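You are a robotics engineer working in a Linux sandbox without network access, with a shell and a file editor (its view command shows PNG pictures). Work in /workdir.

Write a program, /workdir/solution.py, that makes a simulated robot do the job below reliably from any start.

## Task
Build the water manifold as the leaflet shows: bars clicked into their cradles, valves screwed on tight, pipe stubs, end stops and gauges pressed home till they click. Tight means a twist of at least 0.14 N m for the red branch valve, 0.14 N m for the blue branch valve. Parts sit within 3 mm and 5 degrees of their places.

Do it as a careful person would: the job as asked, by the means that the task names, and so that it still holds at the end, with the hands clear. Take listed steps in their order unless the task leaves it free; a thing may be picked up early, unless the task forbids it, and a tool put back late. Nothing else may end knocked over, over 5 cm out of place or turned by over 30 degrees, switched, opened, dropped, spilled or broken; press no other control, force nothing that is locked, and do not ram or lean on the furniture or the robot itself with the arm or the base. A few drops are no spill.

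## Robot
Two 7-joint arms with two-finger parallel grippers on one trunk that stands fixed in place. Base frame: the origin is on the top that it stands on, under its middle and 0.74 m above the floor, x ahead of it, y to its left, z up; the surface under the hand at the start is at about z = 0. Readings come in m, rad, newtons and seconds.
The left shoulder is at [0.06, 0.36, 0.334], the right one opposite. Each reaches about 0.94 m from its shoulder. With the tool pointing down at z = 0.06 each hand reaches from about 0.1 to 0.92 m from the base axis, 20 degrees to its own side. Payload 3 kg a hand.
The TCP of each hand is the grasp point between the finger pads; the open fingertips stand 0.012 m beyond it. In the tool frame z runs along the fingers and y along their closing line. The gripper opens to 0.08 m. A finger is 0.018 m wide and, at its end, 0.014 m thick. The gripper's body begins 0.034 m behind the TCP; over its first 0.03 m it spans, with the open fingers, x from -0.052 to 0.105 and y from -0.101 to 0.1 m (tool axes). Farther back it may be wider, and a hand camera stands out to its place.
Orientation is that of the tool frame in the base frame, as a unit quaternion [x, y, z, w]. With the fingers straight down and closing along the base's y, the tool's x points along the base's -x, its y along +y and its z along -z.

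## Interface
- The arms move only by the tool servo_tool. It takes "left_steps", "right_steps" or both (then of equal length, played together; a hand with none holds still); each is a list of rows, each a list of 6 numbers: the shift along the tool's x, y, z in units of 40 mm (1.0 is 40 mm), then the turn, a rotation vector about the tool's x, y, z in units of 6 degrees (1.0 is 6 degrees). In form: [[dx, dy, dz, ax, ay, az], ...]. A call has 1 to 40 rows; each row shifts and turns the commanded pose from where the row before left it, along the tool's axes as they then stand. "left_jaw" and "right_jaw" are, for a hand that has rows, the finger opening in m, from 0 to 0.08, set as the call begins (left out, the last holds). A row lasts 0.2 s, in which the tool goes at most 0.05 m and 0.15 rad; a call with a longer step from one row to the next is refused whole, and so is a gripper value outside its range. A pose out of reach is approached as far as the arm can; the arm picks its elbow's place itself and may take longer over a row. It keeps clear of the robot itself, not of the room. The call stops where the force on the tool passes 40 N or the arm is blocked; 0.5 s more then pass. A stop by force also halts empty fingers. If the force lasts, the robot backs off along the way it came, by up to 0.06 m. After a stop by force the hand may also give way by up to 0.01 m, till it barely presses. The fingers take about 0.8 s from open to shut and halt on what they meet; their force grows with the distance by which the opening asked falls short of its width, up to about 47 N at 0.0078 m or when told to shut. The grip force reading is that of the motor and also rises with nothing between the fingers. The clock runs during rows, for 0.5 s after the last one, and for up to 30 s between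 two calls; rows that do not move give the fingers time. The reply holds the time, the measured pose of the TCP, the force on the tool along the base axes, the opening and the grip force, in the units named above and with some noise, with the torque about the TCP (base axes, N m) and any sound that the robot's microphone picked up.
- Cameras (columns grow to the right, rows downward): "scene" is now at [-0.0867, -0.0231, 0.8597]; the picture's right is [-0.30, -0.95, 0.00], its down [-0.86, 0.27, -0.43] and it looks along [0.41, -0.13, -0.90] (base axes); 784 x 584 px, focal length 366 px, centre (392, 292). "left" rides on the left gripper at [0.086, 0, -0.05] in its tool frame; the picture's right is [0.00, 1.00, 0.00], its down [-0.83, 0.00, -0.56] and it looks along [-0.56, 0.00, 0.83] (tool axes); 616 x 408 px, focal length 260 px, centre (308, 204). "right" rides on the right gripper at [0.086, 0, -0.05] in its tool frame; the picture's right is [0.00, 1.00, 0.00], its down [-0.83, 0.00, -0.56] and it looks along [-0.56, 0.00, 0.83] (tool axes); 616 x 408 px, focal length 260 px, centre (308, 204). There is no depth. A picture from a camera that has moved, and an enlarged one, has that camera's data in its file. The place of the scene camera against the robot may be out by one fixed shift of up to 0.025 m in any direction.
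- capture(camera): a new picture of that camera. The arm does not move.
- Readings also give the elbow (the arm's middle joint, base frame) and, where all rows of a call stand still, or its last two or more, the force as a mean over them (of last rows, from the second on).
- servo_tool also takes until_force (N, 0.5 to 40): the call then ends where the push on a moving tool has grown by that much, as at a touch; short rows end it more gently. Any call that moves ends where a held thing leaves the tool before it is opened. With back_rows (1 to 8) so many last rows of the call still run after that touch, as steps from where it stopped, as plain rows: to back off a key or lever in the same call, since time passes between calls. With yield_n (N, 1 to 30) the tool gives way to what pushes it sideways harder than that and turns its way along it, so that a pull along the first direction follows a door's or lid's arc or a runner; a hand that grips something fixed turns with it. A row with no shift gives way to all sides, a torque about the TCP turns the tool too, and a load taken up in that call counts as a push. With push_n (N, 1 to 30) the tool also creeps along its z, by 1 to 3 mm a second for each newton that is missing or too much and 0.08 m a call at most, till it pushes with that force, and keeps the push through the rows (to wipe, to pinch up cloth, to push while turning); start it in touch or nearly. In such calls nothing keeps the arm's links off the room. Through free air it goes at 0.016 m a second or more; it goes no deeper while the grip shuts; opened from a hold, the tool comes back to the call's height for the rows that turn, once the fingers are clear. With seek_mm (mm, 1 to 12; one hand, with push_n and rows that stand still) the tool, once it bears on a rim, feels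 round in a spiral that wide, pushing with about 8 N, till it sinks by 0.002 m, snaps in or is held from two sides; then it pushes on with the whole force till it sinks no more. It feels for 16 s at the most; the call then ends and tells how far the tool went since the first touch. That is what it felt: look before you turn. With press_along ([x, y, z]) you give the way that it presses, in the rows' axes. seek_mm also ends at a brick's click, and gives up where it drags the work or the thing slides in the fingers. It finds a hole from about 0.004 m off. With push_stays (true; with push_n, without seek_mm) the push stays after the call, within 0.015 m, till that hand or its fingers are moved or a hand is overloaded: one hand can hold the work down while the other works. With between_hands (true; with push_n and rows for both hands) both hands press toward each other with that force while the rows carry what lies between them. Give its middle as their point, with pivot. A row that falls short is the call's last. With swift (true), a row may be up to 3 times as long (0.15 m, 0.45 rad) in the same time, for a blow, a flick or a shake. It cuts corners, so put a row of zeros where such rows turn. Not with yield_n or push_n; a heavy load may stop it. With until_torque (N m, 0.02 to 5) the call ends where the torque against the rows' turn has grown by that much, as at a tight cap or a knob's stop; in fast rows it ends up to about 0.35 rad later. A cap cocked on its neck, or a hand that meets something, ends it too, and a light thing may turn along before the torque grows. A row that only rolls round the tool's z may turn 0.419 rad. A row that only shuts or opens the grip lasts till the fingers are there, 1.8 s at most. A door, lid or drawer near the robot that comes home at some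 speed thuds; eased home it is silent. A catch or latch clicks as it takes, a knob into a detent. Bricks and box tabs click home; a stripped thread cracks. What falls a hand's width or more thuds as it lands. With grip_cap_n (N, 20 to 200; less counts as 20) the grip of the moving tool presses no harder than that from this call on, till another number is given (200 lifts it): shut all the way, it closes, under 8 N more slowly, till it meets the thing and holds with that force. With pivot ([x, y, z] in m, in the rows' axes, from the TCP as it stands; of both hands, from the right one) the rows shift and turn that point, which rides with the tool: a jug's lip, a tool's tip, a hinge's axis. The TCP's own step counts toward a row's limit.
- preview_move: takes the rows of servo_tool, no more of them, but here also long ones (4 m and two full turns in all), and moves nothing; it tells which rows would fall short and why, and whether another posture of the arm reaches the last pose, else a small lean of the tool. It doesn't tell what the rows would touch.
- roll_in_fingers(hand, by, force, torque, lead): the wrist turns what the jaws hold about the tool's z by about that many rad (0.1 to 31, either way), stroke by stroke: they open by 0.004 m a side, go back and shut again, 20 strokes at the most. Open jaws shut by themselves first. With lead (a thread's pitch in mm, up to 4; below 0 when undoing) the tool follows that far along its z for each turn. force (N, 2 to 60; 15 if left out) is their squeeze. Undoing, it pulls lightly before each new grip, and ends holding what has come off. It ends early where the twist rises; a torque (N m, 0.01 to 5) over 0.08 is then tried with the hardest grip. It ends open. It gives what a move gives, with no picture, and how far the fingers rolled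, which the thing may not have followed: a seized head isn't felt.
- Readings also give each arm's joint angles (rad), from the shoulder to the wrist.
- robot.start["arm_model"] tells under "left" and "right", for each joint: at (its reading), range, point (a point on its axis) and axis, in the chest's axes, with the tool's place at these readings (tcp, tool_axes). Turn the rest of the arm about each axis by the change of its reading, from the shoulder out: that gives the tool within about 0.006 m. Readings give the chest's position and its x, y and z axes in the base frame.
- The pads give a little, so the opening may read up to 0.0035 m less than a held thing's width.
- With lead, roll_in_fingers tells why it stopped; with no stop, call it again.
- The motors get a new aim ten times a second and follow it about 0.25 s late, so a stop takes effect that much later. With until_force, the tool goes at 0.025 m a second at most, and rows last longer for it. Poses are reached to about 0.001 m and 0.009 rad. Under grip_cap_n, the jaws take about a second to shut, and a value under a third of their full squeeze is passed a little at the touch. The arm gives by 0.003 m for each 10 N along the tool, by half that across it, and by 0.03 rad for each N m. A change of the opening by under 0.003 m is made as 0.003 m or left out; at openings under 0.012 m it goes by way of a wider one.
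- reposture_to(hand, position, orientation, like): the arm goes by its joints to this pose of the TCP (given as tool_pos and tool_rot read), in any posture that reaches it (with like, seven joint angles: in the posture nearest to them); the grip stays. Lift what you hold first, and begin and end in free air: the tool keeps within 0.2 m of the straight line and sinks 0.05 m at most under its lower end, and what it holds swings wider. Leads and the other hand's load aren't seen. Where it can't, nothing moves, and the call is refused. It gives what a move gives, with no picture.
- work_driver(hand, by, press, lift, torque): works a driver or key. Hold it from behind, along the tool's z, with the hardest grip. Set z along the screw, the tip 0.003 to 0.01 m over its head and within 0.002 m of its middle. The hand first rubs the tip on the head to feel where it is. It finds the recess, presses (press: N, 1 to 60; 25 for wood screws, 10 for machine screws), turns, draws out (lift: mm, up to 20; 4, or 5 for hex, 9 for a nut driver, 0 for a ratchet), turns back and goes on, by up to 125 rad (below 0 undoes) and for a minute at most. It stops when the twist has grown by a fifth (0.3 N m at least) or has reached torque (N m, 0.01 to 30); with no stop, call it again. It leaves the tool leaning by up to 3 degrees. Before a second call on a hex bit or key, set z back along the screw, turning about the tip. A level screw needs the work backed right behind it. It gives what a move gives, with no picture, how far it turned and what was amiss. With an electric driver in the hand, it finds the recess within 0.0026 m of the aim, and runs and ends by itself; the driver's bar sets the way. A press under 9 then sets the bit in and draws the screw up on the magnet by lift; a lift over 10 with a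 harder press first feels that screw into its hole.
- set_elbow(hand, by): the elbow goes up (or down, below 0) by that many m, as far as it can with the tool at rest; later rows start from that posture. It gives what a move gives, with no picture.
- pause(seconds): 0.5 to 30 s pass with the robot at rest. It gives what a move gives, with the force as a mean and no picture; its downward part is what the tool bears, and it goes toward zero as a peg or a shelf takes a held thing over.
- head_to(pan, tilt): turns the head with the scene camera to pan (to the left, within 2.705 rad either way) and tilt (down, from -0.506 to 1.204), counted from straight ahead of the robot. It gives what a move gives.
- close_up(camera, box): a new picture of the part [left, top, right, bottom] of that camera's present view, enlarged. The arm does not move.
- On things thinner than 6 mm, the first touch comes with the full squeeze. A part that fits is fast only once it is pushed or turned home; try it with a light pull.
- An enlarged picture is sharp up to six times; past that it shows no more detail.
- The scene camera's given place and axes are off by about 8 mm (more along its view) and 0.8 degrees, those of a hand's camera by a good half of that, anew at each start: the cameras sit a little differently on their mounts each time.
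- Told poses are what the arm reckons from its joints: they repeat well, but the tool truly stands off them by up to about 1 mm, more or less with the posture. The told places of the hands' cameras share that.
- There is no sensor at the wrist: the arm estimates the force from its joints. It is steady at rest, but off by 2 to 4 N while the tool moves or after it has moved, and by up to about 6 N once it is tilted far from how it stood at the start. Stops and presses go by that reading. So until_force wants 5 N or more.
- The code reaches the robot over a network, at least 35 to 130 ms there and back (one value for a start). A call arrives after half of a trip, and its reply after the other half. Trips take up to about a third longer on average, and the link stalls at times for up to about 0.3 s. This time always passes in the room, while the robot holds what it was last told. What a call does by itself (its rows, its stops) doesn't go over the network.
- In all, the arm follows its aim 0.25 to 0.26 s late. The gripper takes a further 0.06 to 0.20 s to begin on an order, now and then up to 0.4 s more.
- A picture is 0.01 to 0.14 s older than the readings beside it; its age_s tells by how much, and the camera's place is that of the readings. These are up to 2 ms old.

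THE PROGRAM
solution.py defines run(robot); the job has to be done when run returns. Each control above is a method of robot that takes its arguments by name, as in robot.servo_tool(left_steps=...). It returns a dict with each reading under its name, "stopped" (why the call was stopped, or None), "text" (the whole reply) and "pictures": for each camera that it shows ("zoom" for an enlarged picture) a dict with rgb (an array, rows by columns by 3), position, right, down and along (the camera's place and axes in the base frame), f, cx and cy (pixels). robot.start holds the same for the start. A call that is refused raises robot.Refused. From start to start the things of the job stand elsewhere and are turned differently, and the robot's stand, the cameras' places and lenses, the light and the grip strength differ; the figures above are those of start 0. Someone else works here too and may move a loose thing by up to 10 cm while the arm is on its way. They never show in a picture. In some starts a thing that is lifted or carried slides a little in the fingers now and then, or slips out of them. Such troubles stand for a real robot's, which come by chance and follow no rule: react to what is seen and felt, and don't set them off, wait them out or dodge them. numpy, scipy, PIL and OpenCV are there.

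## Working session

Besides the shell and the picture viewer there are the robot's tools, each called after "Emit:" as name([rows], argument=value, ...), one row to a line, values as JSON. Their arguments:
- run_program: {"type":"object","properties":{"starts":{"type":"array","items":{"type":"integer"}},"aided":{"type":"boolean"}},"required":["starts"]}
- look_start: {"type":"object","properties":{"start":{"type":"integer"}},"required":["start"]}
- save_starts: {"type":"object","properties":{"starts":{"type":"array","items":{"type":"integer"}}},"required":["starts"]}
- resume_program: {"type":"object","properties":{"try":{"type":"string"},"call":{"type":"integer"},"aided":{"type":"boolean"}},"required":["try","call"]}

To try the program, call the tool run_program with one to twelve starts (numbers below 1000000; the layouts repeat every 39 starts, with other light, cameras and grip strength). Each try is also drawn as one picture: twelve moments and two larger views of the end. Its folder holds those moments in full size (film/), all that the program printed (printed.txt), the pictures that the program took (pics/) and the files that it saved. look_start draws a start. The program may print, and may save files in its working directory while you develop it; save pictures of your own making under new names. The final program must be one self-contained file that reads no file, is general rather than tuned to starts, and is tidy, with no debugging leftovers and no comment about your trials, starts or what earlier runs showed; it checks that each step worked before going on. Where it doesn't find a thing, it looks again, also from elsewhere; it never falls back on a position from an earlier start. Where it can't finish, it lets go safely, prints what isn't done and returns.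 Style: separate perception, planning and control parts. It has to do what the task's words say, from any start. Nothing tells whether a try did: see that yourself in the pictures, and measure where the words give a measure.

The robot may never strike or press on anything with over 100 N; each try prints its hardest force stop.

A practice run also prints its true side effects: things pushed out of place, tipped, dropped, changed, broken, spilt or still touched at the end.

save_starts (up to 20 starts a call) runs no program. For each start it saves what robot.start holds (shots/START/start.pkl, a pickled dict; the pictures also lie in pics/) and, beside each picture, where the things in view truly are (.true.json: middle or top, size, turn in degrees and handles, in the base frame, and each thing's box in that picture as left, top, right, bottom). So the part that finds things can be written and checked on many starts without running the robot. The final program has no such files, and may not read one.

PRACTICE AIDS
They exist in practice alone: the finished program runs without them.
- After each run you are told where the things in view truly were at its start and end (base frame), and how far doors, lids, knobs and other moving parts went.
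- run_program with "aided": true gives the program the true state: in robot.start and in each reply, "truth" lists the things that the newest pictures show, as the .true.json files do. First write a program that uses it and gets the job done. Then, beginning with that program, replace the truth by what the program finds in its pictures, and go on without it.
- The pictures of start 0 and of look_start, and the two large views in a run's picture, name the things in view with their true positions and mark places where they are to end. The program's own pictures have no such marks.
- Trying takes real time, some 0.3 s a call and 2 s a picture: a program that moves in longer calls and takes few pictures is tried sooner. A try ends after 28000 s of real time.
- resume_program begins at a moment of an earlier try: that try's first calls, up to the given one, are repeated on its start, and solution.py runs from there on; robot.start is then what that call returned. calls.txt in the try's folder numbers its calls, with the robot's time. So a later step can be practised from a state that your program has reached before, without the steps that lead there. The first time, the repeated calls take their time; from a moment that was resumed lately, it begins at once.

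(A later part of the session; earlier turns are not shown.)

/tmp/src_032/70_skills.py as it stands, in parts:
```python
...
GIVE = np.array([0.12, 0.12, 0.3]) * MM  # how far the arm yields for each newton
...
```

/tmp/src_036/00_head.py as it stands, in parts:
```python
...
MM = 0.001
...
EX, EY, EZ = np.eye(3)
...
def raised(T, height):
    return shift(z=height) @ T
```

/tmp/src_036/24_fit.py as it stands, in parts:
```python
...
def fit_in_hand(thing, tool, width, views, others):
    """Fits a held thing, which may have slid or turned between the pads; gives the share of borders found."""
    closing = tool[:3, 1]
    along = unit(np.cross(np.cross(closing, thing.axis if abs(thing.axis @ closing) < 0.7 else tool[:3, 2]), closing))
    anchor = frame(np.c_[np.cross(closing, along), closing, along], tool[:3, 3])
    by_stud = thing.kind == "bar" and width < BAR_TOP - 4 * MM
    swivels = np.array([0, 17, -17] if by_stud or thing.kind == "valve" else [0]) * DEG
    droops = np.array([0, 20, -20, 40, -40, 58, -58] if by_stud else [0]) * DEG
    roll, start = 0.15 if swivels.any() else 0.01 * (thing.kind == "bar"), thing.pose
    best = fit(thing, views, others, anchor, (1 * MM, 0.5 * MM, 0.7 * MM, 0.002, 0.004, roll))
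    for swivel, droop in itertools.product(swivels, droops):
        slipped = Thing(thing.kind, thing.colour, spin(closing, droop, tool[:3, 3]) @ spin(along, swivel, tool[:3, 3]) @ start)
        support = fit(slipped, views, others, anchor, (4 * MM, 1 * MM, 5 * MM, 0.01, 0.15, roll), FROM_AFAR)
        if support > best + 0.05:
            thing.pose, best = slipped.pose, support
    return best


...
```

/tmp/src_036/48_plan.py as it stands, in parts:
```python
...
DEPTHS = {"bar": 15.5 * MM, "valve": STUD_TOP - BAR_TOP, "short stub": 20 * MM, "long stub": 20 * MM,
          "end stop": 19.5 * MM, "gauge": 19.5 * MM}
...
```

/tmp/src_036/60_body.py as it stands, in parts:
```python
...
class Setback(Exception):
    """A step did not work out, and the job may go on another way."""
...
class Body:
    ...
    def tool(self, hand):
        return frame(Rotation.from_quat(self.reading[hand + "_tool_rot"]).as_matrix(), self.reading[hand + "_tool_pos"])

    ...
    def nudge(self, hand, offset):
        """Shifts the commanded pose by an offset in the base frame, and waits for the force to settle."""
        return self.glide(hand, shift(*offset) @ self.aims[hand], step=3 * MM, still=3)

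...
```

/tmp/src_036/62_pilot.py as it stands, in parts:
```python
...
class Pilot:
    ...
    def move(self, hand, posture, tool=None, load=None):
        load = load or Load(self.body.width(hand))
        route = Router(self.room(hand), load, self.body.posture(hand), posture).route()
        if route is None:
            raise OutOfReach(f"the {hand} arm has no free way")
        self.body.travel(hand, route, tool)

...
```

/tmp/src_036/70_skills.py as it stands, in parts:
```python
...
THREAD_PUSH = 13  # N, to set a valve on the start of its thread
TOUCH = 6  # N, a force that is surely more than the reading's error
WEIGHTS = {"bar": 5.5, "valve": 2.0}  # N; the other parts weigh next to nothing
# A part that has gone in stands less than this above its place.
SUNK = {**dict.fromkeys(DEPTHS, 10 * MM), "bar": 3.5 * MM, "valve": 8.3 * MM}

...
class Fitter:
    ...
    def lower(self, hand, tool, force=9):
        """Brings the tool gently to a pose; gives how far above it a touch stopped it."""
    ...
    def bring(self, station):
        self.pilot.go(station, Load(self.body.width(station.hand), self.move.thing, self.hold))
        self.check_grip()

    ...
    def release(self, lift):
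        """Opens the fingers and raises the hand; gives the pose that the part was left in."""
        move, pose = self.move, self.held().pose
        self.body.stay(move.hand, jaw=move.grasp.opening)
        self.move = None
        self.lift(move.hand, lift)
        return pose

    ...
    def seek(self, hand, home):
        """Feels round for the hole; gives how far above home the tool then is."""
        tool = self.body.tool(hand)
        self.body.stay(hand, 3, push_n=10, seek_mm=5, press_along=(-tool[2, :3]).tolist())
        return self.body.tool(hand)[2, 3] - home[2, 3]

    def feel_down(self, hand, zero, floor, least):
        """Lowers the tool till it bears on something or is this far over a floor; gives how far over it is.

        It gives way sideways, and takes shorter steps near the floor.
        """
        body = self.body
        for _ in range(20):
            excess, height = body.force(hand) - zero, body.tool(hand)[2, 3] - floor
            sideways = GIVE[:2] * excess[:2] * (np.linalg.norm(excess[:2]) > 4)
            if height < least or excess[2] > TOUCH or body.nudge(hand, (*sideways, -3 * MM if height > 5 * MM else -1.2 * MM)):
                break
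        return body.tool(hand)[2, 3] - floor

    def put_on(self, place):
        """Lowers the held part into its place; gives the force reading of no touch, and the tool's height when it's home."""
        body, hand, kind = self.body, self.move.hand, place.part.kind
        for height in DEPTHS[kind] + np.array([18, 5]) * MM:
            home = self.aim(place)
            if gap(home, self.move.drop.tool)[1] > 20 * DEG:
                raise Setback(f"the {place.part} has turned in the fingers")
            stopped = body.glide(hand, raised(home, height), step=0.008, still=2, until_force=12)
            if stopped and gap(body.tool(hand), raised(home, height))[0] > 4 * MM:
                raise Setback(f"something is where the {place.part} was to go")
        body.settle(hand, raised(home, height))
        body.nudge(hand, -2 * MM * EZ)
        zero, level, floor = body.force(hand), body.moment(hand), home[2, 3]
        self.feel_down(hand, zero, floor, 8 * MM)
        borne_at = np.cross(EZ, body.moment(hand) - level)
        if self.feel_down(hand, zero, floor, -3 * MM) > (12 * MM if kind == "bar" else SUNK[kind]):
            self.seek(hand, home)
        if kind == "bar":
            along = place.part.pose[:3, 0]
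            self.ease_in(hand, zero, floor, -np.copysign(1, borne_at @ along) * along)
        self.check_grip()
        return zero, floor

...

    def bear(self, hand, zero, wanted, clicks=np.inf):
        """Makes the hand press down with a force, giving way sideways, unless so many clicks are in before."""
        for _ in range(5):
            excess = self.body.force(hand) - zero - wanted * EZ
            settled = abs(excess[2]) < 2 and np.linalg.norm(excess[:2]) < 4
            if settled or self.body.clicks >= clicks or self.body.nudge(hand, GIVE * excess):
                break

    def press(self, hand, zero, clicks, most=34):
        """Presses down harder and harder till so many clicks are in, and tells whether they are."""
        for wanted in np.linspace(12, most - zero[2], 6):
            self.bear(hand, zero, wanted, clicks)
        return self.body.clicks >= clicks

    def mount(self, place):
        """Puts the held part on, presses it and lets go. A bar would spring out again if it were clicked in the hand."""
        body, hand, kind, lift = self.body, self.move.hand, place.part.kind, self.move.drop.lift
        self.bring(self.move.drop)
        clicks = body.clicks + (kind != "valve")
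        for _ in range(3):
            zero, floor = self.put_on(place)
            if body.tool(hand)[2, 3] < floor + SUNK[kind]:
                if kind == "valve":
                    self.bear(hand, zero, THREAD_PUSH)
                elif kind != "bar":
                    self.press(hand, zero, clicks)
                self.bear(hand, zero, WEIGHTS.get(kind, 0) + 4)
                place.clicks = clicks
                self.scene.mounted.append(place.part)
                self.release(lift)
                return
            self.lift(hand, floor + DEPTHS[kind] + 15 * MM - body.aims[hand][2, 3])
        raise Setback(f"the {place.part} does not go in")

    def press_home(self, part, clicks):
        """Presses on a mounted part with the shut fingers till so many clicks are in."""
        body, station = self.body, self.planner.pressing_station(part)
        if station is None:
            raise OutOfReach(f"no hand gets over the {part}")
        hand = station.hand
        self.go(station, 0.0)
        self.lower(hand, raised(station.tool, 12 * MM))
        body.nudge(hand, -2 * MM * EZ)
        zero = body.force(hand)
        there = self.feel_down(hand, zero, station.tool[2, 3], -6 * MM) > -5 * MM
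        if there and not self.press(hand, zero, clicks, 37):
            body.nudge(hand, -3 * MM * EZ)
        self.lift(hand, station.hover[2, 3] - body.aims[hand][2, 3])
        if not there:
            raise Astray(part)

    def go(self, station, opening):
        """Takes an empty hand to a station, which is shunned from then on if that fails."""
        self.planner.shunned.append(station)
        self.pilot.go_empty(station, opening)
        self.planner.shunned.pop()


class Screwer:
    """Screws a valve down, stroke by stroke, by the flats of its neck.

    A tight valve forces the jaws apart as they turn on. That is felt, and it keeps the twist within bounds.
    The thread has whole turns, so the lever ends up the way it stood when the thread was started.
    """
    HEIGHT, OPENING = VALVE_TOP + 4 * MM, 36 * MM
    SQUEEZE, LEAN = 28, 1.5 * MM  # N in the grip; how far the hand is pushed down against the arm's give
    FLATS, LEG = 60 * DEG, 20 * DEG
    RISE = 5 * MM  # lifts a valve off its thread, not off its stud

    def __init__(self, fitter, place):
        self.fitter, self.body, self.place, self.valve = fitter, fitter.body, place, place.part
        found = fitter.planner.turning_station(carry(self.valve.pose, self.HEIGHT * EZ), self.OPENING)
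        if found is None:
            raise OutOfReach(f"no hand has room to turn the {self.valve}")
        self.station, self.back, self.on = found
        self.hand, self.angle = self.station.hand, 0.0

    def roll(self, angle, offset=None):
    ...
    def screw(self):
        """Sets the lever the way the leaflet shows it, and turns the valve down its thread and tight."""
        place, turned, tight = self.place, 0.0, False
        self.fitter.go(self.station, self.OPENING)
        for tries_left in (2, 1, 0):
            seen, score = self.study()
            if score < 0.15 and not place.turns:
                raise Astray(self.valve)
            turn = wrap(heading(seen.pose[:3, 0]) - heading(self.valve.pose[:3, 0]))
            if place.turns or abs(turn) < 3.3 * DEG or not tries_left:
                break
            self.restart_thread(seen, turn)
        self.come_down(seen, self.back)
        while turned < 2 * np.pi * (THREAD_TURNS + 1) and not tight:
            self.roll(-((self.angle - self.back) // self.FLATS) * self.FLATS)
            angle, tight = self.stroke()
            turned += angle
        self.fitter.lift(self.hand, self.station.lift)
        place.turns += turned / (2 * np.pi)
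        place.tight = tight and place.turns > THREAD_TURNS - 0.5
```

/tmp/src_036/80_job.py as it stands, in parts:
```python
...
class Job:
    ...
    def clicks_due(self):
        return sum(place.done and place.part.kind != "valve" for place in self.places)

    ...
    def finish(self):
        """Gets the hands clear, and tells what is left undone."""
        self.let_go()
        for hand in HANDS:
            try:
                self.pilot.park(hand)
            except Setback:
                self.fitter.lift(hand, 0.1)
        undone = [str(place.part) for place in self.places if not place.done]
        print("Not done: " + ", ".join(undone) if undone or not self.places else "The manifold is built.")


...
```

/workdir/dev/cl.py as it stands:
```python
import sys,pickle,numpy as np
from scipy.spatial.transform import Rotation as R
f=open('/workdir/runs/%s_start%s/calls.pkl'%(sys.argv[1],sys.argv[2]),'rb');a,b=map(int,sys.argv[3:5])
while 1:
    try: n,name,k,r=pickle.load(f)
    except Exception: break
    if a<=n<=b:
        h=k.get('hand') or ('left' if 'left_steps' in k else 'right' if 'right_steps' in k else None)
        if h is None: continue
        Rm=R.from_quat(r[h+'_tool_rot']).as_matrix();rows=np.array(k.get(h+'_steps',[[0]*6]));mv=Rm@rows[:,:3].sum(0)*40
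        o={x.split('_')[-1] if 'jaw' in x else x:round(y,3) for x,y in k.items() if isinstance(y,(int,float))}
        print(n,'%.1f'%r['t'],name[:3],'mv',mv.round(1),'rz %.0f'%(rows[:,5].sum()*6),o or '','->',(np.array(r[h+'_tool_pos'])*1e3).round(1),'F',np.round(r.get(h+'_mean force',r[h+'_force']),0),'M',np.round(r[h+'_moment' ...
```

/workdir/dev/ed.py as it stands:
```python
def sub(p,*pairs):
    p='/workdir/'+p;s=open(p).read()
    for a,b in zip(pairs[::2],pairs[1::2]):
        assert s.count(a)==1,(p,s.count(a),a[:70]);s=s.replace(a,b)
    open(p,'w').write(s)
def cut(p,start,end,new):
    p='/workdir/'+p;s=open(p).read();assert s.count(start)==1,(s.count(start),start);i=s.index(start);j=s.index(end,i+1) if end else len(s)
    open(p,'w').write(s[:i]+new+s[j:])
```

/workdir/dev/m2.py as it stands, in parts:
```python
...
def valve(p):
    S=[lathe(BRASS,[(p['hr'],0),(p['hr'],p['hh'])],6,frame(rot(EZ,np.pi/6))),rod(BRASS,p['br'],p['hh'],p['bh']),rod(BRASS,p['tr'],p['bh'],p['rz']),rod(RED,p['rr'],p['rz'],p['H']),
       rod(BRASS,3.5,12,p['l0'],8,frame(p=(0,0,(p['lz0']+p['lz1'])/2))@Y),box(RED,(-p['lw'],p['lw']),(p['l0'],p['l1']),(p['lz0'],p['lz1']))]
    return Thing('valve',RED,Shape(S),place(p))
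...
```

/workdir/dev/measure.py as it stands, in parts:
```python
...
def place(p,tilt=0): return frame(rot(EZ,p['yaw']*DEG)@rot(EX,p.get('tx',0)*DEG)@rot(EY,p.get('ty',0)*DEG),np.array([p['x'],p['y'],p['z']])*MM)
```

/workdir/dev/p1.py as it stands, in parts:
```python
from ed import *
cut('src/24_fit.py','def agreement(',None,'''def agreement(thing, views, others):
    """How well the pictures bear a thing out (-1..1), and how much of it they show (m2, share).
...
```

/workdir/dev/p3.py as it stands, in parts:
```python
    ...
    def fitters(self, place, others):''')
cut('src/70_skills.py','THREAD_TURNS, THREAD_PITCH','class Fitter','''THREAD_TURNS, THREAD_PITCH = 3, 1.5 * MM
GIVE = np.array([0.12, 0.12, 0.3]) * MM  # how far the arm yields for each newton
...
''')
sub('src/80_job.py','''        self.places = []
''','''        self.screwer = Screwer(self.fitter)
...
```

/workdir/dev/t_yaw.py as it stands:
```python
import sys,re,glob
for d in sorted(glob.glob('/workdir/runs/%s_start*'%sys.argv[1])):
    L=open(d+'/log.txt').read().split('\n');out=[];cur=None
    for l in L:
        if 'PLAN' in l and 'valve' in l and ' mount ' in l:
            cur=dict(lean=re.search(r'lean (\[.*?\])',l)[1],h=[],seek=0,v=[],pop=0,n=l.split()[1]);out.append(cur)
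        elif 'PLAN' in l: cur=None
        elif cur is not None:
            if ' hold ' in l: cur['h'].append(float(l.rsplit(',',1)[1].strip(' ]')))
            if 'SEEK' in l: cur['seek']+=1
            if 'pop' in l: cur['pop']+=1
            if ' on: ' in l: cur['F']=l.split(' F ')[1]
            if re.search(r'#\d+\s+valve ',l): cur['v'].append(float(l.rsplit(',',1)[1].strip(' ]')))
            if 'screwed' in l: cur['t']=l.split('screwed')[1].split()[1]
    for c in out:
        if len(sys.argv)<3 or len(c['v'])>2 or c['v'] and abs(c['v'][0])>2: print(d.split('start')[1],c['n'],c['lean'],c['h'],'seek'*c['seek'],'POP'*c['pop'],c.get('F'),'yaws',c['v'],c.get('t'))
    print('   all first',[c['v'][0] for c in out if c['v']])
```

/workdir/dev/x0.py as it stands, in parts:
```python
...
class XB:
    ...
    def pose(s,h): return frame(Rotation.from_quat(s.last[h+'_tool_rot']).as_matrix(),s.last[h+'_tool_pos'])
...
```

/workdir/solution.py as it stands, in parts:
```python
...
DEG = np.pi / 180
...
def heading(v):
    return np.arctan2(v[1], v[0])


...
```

```bash
cd /workdir && python3 dev/t_hold.py 036 'stub|stop|gauge' | sed 's/H[0-9.]*\[[^]]*\]\[[^]]*\]/h/g' | grep "S \|NS\|POP\|SB\|ON\|PH" | cut -c1-200; python3 dev/cl.py 036 25 1860 1880 | cut -c1-200; grep -n "#18[4-8]" runs/036_start25/log.txt | cut -c1-200
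```

```text
14 1522 red long stub 0.0 0.0 S 1.8 [-0.2 0.0 1.8]
14 1687 end stop 0.0 0.0 SB left the fingers missed the end stop w 0.038
16 1660 blue long stub 15.0 15.0 S 1.6 [0.3 0.1 1.6]
16 1842 end stop 45.0 45.0 h ON9.8
19 1468 red short stub 0.0 0.0 S 0.3 [-0.5 0.1 0.3]
25 1558 blue long stub 0.0 0.0 S 0.5 [0.9 -0.0 0.5]
25 1843 gauge 0.0 0.0 POP S 2.8 [4.2 -2.7 2.8] PH
26 1670 end stop 15.0 15.0 S -0.1 [-0.8 -1.6 -0.1]
31 1412 blue short stub 0.0 0.0 S 2.2 [-0.8 -1.1 2.2]
31 1502 red short stub 0.0 0.0 h S 0.6 [-0.3 0.2 0.6]
31 1638 end stop 15.0 15.0 SB right the end stop slipped out of the fingers w 0.0
31 1761 end stop 45.0 45.0 h S 10.7 [2.9 2.1 10.7] NS10.7 S 10.3 [2.6 2.1 10.3] NS10.3 S 9.9 [2.6 1.6 9.9] ON9.9 POP PH SB right the right arm has no free way w 0.0 PH PH PH SB right the right arm has
31 2005 end stop 44.0 46.0 h S 2.2 [0.2 -3.1 2.2]
31 2098 gauge 0.0 0.0 PH PH SB right the right arm has no free way w 0.0 PH PH PH PH PH SB left the right arm can't get there w 0.0 PH SB left the right arm can't get there w 0.0
33 1565 red short stub 15.0 15.0 S 1.1 [-0.4 -0.1 1.1]
33 1917 gauge 0.0 0.0 SB right the gauge slipped out of the fingers w 0.0006
34 1322 blue short stub 0.0 0.0 S 2.1 [-0.1 -0.4 2.1]
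34 1361 red short stub 15.0 15.0 S 2.1 [-0.5 0.5 2.1]
34 1403 red short stub 15.0 15.0 S 1.6 [-0.1 -0.1 1.6]
34 1481 red long stub 30.0 30.0 S 2.1 [-1.1 0.3 2.1]
35 1585 red short stub 0.0 0.0 SB left the red short stub slipped out of the fingers w
35 1616 red short stub 0.0 0.0 S 0.6 [0.7 0.5 0.6]
35 1663 red short stub 0.0 0.0 S 0.6 [0.2 0.6 0.6]
35 1700 blue long stub 0.0 0.0 S 0.4 [0.3 -0.7 0.4]
35 1933 end stop 0.0 0.0 h S -0.5 [-0.8 -1.1 -0.5]
38 1245 blue short stub 0.0 0.0 S 1.4 [-0.3 0.3 1.4]
38 1331 red short stub 0.0 0.0 S 1.7 [-0.0 0.2 1.7]
38 1463 red long stub 0.0 0.0 S 2.2 [-0.1 0.1 2.2]
6 1445 blue short stub 0.0 0.0 S 1.1 [0.0 0.3 1.1]
6 1589 red short stub 0.0 0.0 SB left the red short stub slipped out of the fingers w
6 1608 red short stub 0.0 0.0 S 1.6 [-0.7 1.0 1.6]
6 1695 red long stub 0.0 0.0 S 1.6 [-0.3 -0.3 1.6]
6 1777 end stop 0.0 0.0 SB right the right arm was stopped: stopped (right hand
9 1522 red short stub 0.0 0.0 S 1.4 [-0.3 -0.1 1.4]
9 1660 end stop 0.0 0.0 S 1.6 [-0.1 0.1 1.6]
1864 2557.1 ser mv [ -0.3  -0.3 -12. ] rz 0 {'until_force': 12} -> [ 361.9 -329.8  237.2] F [ 1.  1. -0.] M [-0.06  0.22 -0.18] w42.1  
1868 2560.2 ser mv [ -1.1  -0.4 -13.4] rz 0 {'until_force': 12} -> [ 361.2 -330.9  223.7] F [-1.  1. -1.] M [-0.09 -0.13 -0.1 ] w42.1  
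1869 2561.4 ser mv [ 0.  0. -0.] rz 0  -> [ 361.2 -330.9  223.8] F [-1.  1. -1.] M [-0.09 -0.11 -0.11] w42.1  
1870 2562.8 ser mv [-0. -0. -2.] rz 0  -> [ 361.  -330.9  222.1] F [ 0.  0. -1.] M [-0.07  0.06 -0.14] w42.1  
1871 2564.4 ser mv [-0. -0. -3.] rz 0  -> [ 361.  -330.9  218.9] F [-0.  1. -1.] M [-0.13 -0.02 -0.06] w42.1  
1872 2565.9 ser mv [ 0. -0. -3.] rz 0  -> [ 361.1 -330.6  218.1] F [0. 1. 2.] M [-0.06 -0.17 -0.04] w42.1  
1873 2567.5 ser mv [ 0. -0. -3.] rz 0  -> [ 361.3 -330.6  217.9] F [0. 2. 7.] M [ 0.01 -0.12 -0.02] w42.1  
1874 2585.3 ser mv [0. 0. 0.] rz 0 {'push_n': 10, 'seek_mm': 5} -> [ 364.8 -333.4  201.9] F [-1.  2.  6.] M [ 0.43  0.27 -0.13] w42.1 pop 
1875 2586.7 ser mv [-0.2  0.2 -1.5] rz 0  -> [ 364.5 -333.2  201.7] F [-4.  7.  9.] M [ 0.4   0.19 -0.08] w42.1  
1876 2588.1 ser mv [-0.6  0.8 -0.7] rz 0  -> [ 364.2 -333.1  201.5] F [-4.  7.  9.] M [ 0.41  0.2  -0.09] w42.1  
1877 2589.5 ser mv [-0.6  0.8 -0.7] rz 0  -> [ 363.7 -332.6  201.4] F [-5.  6. 10.] M [ 0.36  0.21 -0.06] w42.1  
1878 2590.9 ser mv [-0.6  0.7 -0.3] rz 0  -> [ 363.3 -331.9  201.2] F [-3.  3. 10.] M [ 0.31  0.17 -0.07] w42.1  
1879 2592.3 ser mv [-0.3  0.4 -0.5] rz 0  -> [ 363.2 -331.8  201.1] F [-2.  3. 11.] M [ 0.22  0.14 -0.05] w42.1  
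1880 2593.7 ser mv [-0.3  0.4 -1.4] rz 0  -> [ 363.1 -331.8  201.1] F [-2.  4. 13.] M [ 0.24  0.14 -0.05] w42.1  
282:2526.4 #1841   release at home+ [-0.0, 0.3, -0.5] [-0.4, 0.0, 0.2]
283:2529.4 #1843 PLAN gauge 2s left mount gauge [285.5, -18.4, 20.0] w 42.0 lean [0.0, 0.0] to [361.8, -330.2, 199.5] cost 2.1
284:2538.3 #1850   approach ([-1.1, -0.5, 0.0], [0.0, 0.0, 0.0])
285:2547.5 #1855   took w 0.0421 41.8
286:2555.1 #1863   hold 0.89 [0.5, 0.0, -0.6] [0.0, -0.0, -0.0]
287:2555.1 #1863   aim part-nominal [-0.1, -0.2, 0.0] tool [361.6, -330.4, 199.5]
288:2558.2 #1867   hold 0.89 [0.8, 0.1, -0.4] [-0.0, 0.0, -0.0]
289:2558.2 #1867   aim part-nominal [-0.5, -0.2, 0.0] tool [360.6, -330.7, 199.1]
290:2567.5 #1874     servo None heard pop pos [364.8, -333.4, 201.9] F [-4.6, 7.0, 7.1] w 0.0421
291:2585.3 #1874   SEEK left 2.8 [4.2, -2.7, 2.8]
292:2585.3 #1874   on: above 2.8 F [-1.6, 1.5, 7.0]
293:2603.3 #1888     servo None heard snap pos [362.3, -331.2, 199.9] F [-1.5, 4.3, 26.0] w 0.0421
```

```bash
cd /workdir && cat dev/ed.py && python3 - <<'EOF'
import sys;sys.path.insert(0,'dev')
from ed import sub,cut
f='src/70_skills.py'
sub(f,'''SUNK = {**dict.fromkeys(DEPTHS, 10 * MM), "bar": 3.5 * MM, "valve": 8.3 * MM}''',
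'''SUNK = {**dict.fromkeys(DEPTHS, 13 * MM), "bar": 3.5 * MM, "valve": 8.3 * MM}''')
cut(f,'    def feel_down(','    def put_on(','''    def feel_down(self, hand, zero, floor, least, force=TOUCH):
        """Lowers the tool till it bears on something or is this far over a floor; gives how far over it is.

        It gives way sideways, and takes shorter steps near the floor and in touch.
        """
        body = self.body
        for _ in range(24):
            excess, height = body.force(hand) - zero, body.tool(hand)[2, 3] - floor
            sideways = GIVE[:2] * excess[:2] * (np.linalg.norm(excess[:2]) > 4)
            step = 3 * MM if height > 5 * MM and excess[2] < 4 else 1.2 * MM
            if height < least or excess[2] > force or body.nudge(hand, (*sideways, -step)):
                break
        return body.tool(hand)[2, 3] - floor

''')
sub(f,'''        if self.feel_down(hand, zero, floor, -3 * MM) > (12 * MM if kind == "bar" else SUNK[kind]):
            self.seek(hand, home)
''','''        rim = 12 * MM if kind == "bar" else SUNK[kind]
        for least, force in ((-3 * MM, TOUCH), (rim, 2 * TOUCH), (-3 * MM, TOUCH)):  # a firmer push finds a chamfer
            height = self.feel_down(hand, zero, floor, least, force)
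        if height > rim:
            self.seek(hand, home)
''')
cut(f,'    def bear(','    def press(','''    def bear(self, hand, zero, wanted, clicks=np.inf):
        """Makes the hand press down with a force, giving way sideways, unless so many clicks are in before.

        It reckons with the stiffest arm when it eases off, so that it never pulls.
        """
        for _ in range(7):
            excess = self.body.force(hand) - zero - wanted * EZ
            settled = abs(excess[2]) < 2.5 and np.linalg.norm(excess[:2]) < 4
            give = GIVE * (1, 1, 0.4 if excess[2] > 0 else 0.7)
            if settled or self.body.clicks >= clicks or self.body.nudge(hand, give * excess):
                break

''')
cut(f,'    def mount(','    def press_home(','''    def mount(self, place):
        """Puts the held part on and lets go.

        Only a round part that has slid right in is clicked home in the hand: any other would strain the bar's catch.
        """
        body, hand, kind, lift = self.body, self.move.hand, place.part.kind, self.move.drop.lift
        self.bring(self.move.drop)
        clicks = body.clicks + (kind != "valve")
        for _ in range(3):
            zero, floor = self.put_on(place)
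            height = body.tool(hand)[2, 3] - floor
            if height < SUNK[kind]:
                if kind == "valve":
                    self.bear(hand, zero, THREAD_PUSH)
                elif kind != "bar" and height < 4 * MM:
                    self.press(hand, zero, clicks)
                self.bear(hand, zero, WEIGHTS.get(kind, 3) + 4)
                place.clicks = clicks
                self.scene.mounted.append(place.part)
                self.release(lift)
                return
            self.lift(hand, floor + DEPTHS[kind] + 15 * MM - body.aims[hand][2, 3])
        raise Setback(f"the {place.part} does not go in")

''')
sub(f,'self.lower(hand, raised(station.tool, 12 * MM))','self.lower(hand, raised(station.tool, SUNK[part.kind] + 7 * MM))')
sub('src/24_fit.py','''    roll, start = 0.15 if swivels.any() else 0.01 * (thing.kind == "bar"), thing.pose
''','''    roll, start = 0.15 if swivels.any() else 0.01 * (thing.kind == "bar"), thing.pose
    tilt = 0.01 if thing.kind in ("end stop", "gauge") else 0.15  # these are too squat for a tilt to show
''')
sub('src/24_fit.py','(4 * MM, 1 * MM, 5 * MM, 0.01, 0.15, roll)','(4 * MM, 1 * MM, 5 * MM, 0.01, tilt, roll)')
sub('src/80_job.py','''        undone = [str(place.part) for place in self.places if not place.done]
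''','''        undone = [str(place.part) for place in self.places if not place.done]
        undone += ["a part that sprang out is not clicked in again"] * (self.body.clicks < self.clicks_due())
''')
EOF
python3 dev/lg.py 036 38 1 3000 170 | grep -A3 "SCREW" | grep "valve [01]\|screwed" | cut -c1-150;  python3 dev/t_yaw.py 036
```

```text
def sub(p,*pairs):
    p='/workdir/'+p;s=open(p).read()
    for a,b in zip(pairs[::2],pairs[1::2]):
        assert s.count(a)==1,(p,s.count(a),a[:70]);s=s.replace(a,b)
    open(p,'w').write(s)
def cut(p,start,end,new):
    p='/workdir/'+p;s=open(p).read();assert s.count(start)==1,(s.count(start),start);i=s.index(start);j=s.index(end,i+1) if end else len(s)
    open(p,'w').write(s[:i]+new+s[j:])
307  valve 0.72 [0.1 0.1 6.3] [0.0 0.0 1.3]
401  valve 0.73 [0.3 0.1 1.1] [0.0 0.0 0.4]
401  screwed True 3.17 FINAL YAW 0.4
477  valve 0.74 [-0.2 -0.7 5.7] [0.0 0.0 -1.0]
569  valve 0.71 [0.2 -0.6 0.8] [0.0 0.0 -15]
569  screwed True 3.06 FINAL YAW -15
664  valve 0.74 [0.1 -0.6 6.0] [0.0 0.0 -1.5]
756  valve 0.74 [0.1 -0.5 0.7] [0.0 0.0 -1.7]
756  screwed True 3.06 FINAL YAW -1.7
836  valve 0.81 [-0.3 0.1 6.1] [0.0 0.0 -1.3]
927  valve 0.81 [-0.3 0.0 0.9] [0.0 0.0 -1.4]
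927  screwed True 3.0 FINAL YAW -1.4
996  valve 0.80 [-0.3 0.0 6.2] [0.0 0.0 -0.5]
1084  valve 0.82 [-0.3 -0.0 1.1] [0.0 0.0 -0.3]
1084  screwed True 3.11 FINAL YAW -0.3
1151  valve 0.81 [-0.3 0.1 6.3] [0.0 0.0 -0.0]
1245  valve 0.82 [-0.5 0.2 0.8] [0.0 0.0 -0.3]
1245  screwed True 3.17 FINAL YAW -0.3
14 #266 [0.0, 0.0] [-1.6, -0.1]   [-0.9, 0.6, 6.9] yaws [-2.8, -2.4] 3.11
14 #427 [0.0, 0.0] [-0.2, -0.6]   [-3.1, -3.3, 10.9] yaws [-1.8, -1.6] 3.17
14 #625 [0.0, 0.0] [0.3, -1.7]   [2.8, -1.6, 9.2] yaws [-1.4, -2.0] 3.06
14 #761 [0.0, 0.0] [-4.5, 0.6]   [-2.4, 5.8, 9.3] yaws [-1.7, -2.1] 3.0
14 #944 [0.0, 0.0] [-1.3, -0.8]   [-4.8, -1.8, 9.6] yaws [-2.2, -1.9] 3.17
14 #1140 [0.0, 0.0] [-2.4, -0.0]   [-3.9, 1.2, 9.8] yaws [0.5, -0.2] 3.11
   all first [-2.8, -1.8, -1.4, -1.7, -2.2, 0.5]
16 #361 [15.0, 15.0] [1.8, -0.2]   [-6.4, 0.4, 17.0] yaws [-0.1, 0.2] 3.0
16 #531 [0.0, 0.0] [-7.3, 1.8]   [-1.0, 1.3, 7.8] yaws [6.6, -0.1, -1.2] 3.11
16 #737 [0.0, 0.0] [-1.2, -0.4]   [-1.7, -0.6, 7.1] yaws [-1.8, -2.2] 3.17
16 #871 [15.0, 15.0] [-0.4, 0.1]   [-4.5, 6.6, 11.7] yaws [0.8, 0.5] 3.17
16 #1113 [0.0, 0.0] [-1.2, 0.4]   [-0.7, 2.6, 8.2] yaws [0.6, 0.2] 3.0
16 #1311 [15.0, 15.0] [-2.2, -0.4]   [-6.4, -0.9, 13.4] yaws [-2.4, -2.1] 3.17
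   all first [-0.1, 6.6, -1.8, 0.8, 0.6, -2.4]
19 #333 [0.0, 0.0] [-0.1, -0.1]   [-1.2, 1.4, 7.2] yaws [1.6, 1.1] 3.0
19 #495 [0.0, 0.0] [0.8, -0.4]   [0.8, 0.7, 7.5] yaws [0.1, -0.1] 3.06
19 #659 [0.0, 0.0] [-1.4, -0.1]   [-5.0, -5.8, 8.8] yaws [1.3, 0.2] 3.06
19 #798 [0.0, 0.0] []   None yaws [] None
19 #825 [0.0, 0.0] [0.8, 1.2]   [-2.9, -0.9, 8.0] yaws [2.3, 2.2] 3.06
19 #997 [0.0, 0.0] [-2.3, 1.0]   [-3.4, 4.3, 13.5] yaws [1.9, 1.9] 3.17
19 #1185 [0.0, 0.0] [-2.6, 0.7]   [1.4, 0.7, 7.3] yaws [-1.2, -1.3] 3.06
   all first [1.6, 0.1, 1.3, 2.3, 1.9, -1.2]
25 #305 [0.0, 0.0] [-1.0, 0.0]   [-5.0, 1.4, 6.8] yaws [3.5, -0.6, -2.0] 3.11
25 #503 [0.0, 0.0] [-1.2, -0.3]   [-0.9, 2.4, 7.6] yaws [-0.8, -0.7] 3.11
25 #697 [0.0, 0.0] [-1.1, -0.3] seek  [1.8, 0.1, 5.6] yaws [-2.7, -0.9] 3.17
25 #839 [0.0, 0.0] [2.7, 0.0] seek  [-1.7, 3.4, 7.2] yaws [-0.2, 0.3] 3.11
25 #1009 [0.0, 0.0] [-6.8, 0.9]   [-0.2, 4.8, 7.0] yaws [1.2, 0.8] 3.0
25 #1200 [15.0, 15.0] []   None yaws [] None
25 #1228 [15.0, 15.0] [-0.9, 0.4] seek  [1.1, 1.6, 7.3] yaws [-2.9, -2.7] 3.11
   all first [3.5, -0.8, -2.7, -0.2, 1.2, -2.9]
26 #294 [15.0, 15.0] [-1.1, 0.0]   [-2.2, -0.2, 10.0] yaws [-0.3, -0.0] 3.17
26 #468 [0.0, 0.0] [-4.7, 1.5]   [-4.1, -0.8, 8.8] yaws [3.1, 2.4] 3.17
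26 #648 [0.0, 0.0] [0.5, -0.2]   [-0.6, -2.1, 7.8] yaws [-0.1, -0.0] 3.17
26 #781 [15.0, 15.0] [0.0, 0.2]   [-4.7, 0.8, 6.0] yaws [0.8, 0.8] 3.17
26 #1018 [0.0, 0.0] [-2.8, 1.0] seek  [0.1, 2.2, 7.4] yaws [3.2, 2.8] 3.17
26 #1248 [0.0, 0.0] [7.1, -0.1]   [-3.2, 4.9, 12.1] yaws [-1.7, -1.3] 3.17
   all first [-0.3, 3.1, -0.1, 0.8, 3.2, -1.7]
31 #301 [15.0, 15.0] [-0.9, 0.1]   [-6.9, 0.4, 16.9] yaws [0.2, 0.1] 3.17
31 #473 [0.0, 0.0] [0.3, -1.9]   [0.1, -2.3, 12.1] yaws [-2.1, -2.2] 3.11
31 #682 [0.0, 0.0] [0.1, 0.2]   [-2.5, -1.1, 9.6] yaws [-0.5, -0.7] 3.0
31 #811 [15.0, 15.0] [-0.8, -0.1]   [-1.9, 4.6, 8.6] yaws [1.3, 1.2] 3.17
31 #1046 [0.0, 0.0] [-2.4, 0.9]   [-3.1, 6.4, 11.3] yaws [-0.5, -0.5] 3.17
31 #1228 [0.0, 0.0] [-3.0, 1.3]   [-2.6, 2.1, 6.5] yaws [2.7, 1.1] 3.17
   all first [0.2, -2.1, -0.5, 1.3, -0.5, 2.7]
33 #369 [0.0, 0.0] [-0.2, 0.1]   [-2.4, 1.3, 7.7] yaws [-0.5, -1.6] 3.11
33 #528 [0.0, 0.0] [-2.5, 1.9]   [-1.1, 2.3, 6.2] yaws [2.7, 2.3] 3.11
33 #708 [0.0, 0.0] [-0.7, -0.0]   [1.9, -1.7, 7.0] yaws [-4.0, -7.5, -7.6, -1.5] 3.06
33 #913 [0.0, 0.0] [-1.3, 0.0] seek  [1.1, 2.4, 8.3] yaws [2.9, 0.4] 3.17
33 #1075 [0.0, 0.0] [-0.8, 0.6] seek  [0.7, 0.8, 8.4] yaws [2.1, 1.6] 3.17
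33 #1265 [0.0, 0.0] [-1.4, -0.6]   [-6.7, 0.9, 7.6] yaws [4.3, 0.6, -0.6] 3.11
   all first [-0.5, 2.7, -4.0, 2.9, 2.1, 4.3]
34 #264 [0.0, 0.0] [2.4, -0.4]  POP [-4.1, 7.6, 13.5] yaws [-1.2, -1.0] 3.17
34 #426 [0.0, 0.0] [-1.8, -0.3]   [1.2, -2.7, 8.1] yaws [-2.1, -2.3] 3.06
34 #602 [0.0, 0.0] [1.8, -0.0]   [-2.7, -2.7, 9.4] yaws [-0.2, 0.3] 3.06
34 #746 [15.0, 15.0] [1.6, 0.3]   [-2.2, -0.7, 9.2] yaws [1.5, 1.5] 3.06
34 #926 [30.0, 30.0] [-0.9, -1.3]   [-1.4, 0.9, 8.4] yaws [-1.2, -1.2] 3.06
34 #1127 [0.0, 0.0] [2.9, -0.7]   [-8.2, -1.3, 14.8] yaws [-3.2, -2.9] 3.17
   all first [-1.2, -2.1, -0.2, 1.5, -1.2, -3.2]
35 #322 [0.0, 0.0] [-5.2, 0.1]   [0.5, -1.3, 7.6] yaws [-0.5, -1.9] 3.11
35 #492 [0.0, 0.0] [0.5, 0.7]   [1.1, -1.3, 10.8] yaws [2.5, 2.0] 3.0
35 #680 [0.0, 0.0] [-7.6, 0.6]   [-2.9, 1.3, 11.3] yaws [3.7, 0.1, -3.5] 3.11
35 #832 [15.0, 15.0] []   None yaws [] None
35 #871 [0.0, 0.0] [1.0, -2.1] seek  [1.4, 0.3, 8.2] yaws [-7.8, 7.3, 7.5, 5.5] 3.11
35 #1106 [0.0, 0.0] [-0.3, 0.4]   [-1.4, 4.6, 8.1] yaws [1.5, 2.0] 3.0
35 #1308 [15.0, 15.0] []   None yaws [] None
35 #1351 [0.0, 0.0] [3.1, 1.2]   [-9.3, -2.5, 17.9] yaws [2.6, 2.7] 3.17
   all first [-0.5, 2.5, 3.7, -7.8, 1.5, 2.6]
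38 #260 [0.0, 0.0] [0.6, 0.2]   [-2.2, -0.8, 7.4] yaws [1.3, 0.4] 3.17
38 #427 [0.0, 0.0] [-0.1, 0.0]   [-7.9, -6.5, 21.1] yaws [-1.0, -15.7] 3.06
38 #620 [0.0, 0.0] [0.5, -1.7]   [-0.9, -1.9, 6.4] yaws [-1.5, -1.7] 3.06
38 #786 [15.0, 15.0] [-2.6, 0.5]   [-3.0, -1.1, 9.0] yaws [-1.3, -1.4] 3.0
38 #952 [0.0, 0.0] [-0.9, -0.1]   [-3.0, 6.0, 12.1] yaws [-0.5, -0.3] 3.11
38 #1109 [0.0, 0.0] [1.3, -0.5]   [-5.5, 2.3, 9.2] yaws [-0.0, -0.3] 3.17
   all first [1.3, -1.0, -1.5, -1.3, -0.5, -0.0]
6 #261 [0.0, 0.0] [0.3, -0.2] seek  [-1.2, 0.7, 7.9] yaws [3.5, 0.8, -2.1] 3.06
6 #479 [0.0, 0.0] []   None yaws [] None
6 #558 [0.0, 0.0] [-1.0, -0.1]   [-0.5, -1.4, 9.8] yaws [0.8, -0.2] 3.17
6 #763 [0.0, 0.0] []   None yaws [] None
6 #809 [0.0, 0.0] [-4.2, -0.3]   [-1.2, 2.5, 10.9] yaws [-0.9, -1.5] 3.17
6 #945 [0.0, 0.0] [-1.4, -0.2]   [0.1, 5.2, 12.2] yaws [-2.6, -2.8] 3.17
6 #1107 [0.0, 0.0] [-7.3, 0.3]   [-1.3, 3.8, 7.8] yaws [-1.6, -2.0] 3.11
6 #1304 [0.0, 0.0] [4.5, 0.5]   [-1.2, -2.6, 6.5] yaws [1.8, 2.4] 3.17
   all first [3.5, 0.8, -0.9, -2.6, -1.6, 1.8]
9 #304 [0.0, 0.0] [-5.8, 0.4]   [1.2, -1.9, 9.9] yaws [3.3, 0.3] 3.06
9 #478 [0.0, 0.0] [-4.1, -0.4]   [-2.0, 4.2, 12.0] yaws [3.7, -1.3, -4.2] 3.11
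9 #668 [0.0, 0.0] [-2.2, 1.4]   [-4.7, -4.5, 10.0] yaws [2.0, 1.6] 3.11
9 #832 [0.0, 0.0] [2.3, 0.6]   [-3.9, 4.3, 10.4] yaws [0.5, 0.6] 3.11
9 #1027 [0.0, 0.0] [-4.6, 1.2] seek  [-0.3, 1.6, 6.8] yaws [0.4, -0.1] 3.17
9 #1234 [0.0, 0.0] []   None yaws [] None
9 #1247 [0.0, 0.0] [-3.0, 0.1] seek  [0.6, 2.5, 6.7] yaws [-0.3, -0.7] 3.11
   all first [3.3, 3.7, 2.0, 0.5, 0.4, -0.3]
```

```bash
cd /workdir && python3 - <<'EOF'
import sys;sys.path.insert(0,'dev')
from ed import sub,cut
f='src/70_skills.py'
sub(f,'''    RISE = 5 * MM  # lifts a valve off its thread, not off its stud
''','''    RISE = 5 * MM  # lifts a valve off its thread, not off its stud
    OVERRUN = 0.7 * DEG  # tightening takes the lever this much farther on
''','''heading(self.valve.pose[:3, 0]))
            if place.turns or abs(turn) < 3.3 * DEG or not tries_left:''','''heading(self.valve.pose[:3, 0])) - self.OVERRUN
            if place.turns or abs(turn) < 4 * DEG or not tries_left:''')
EOF
sed -i 's/_wrap(Fitter,.seek.,None/_wrap(Fitter,"seek",None/' dev/trace.py; cat dev/mkt.sh; bash dev/mkt.sh; python3 -c "import ast;ast.parse(open('solution.py').read())"; cp -r src /tmp/src_037
```

```text
#!/bin/bash
# traced build; optional extra file
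cd /workdir; cat src/*.py dev/trace.py $1 > solution.py; python3 -m pyflakes solution.py 2>/dev/null | head; python3 -c "import ast;ast.parse(open('solution.py').read())"
```

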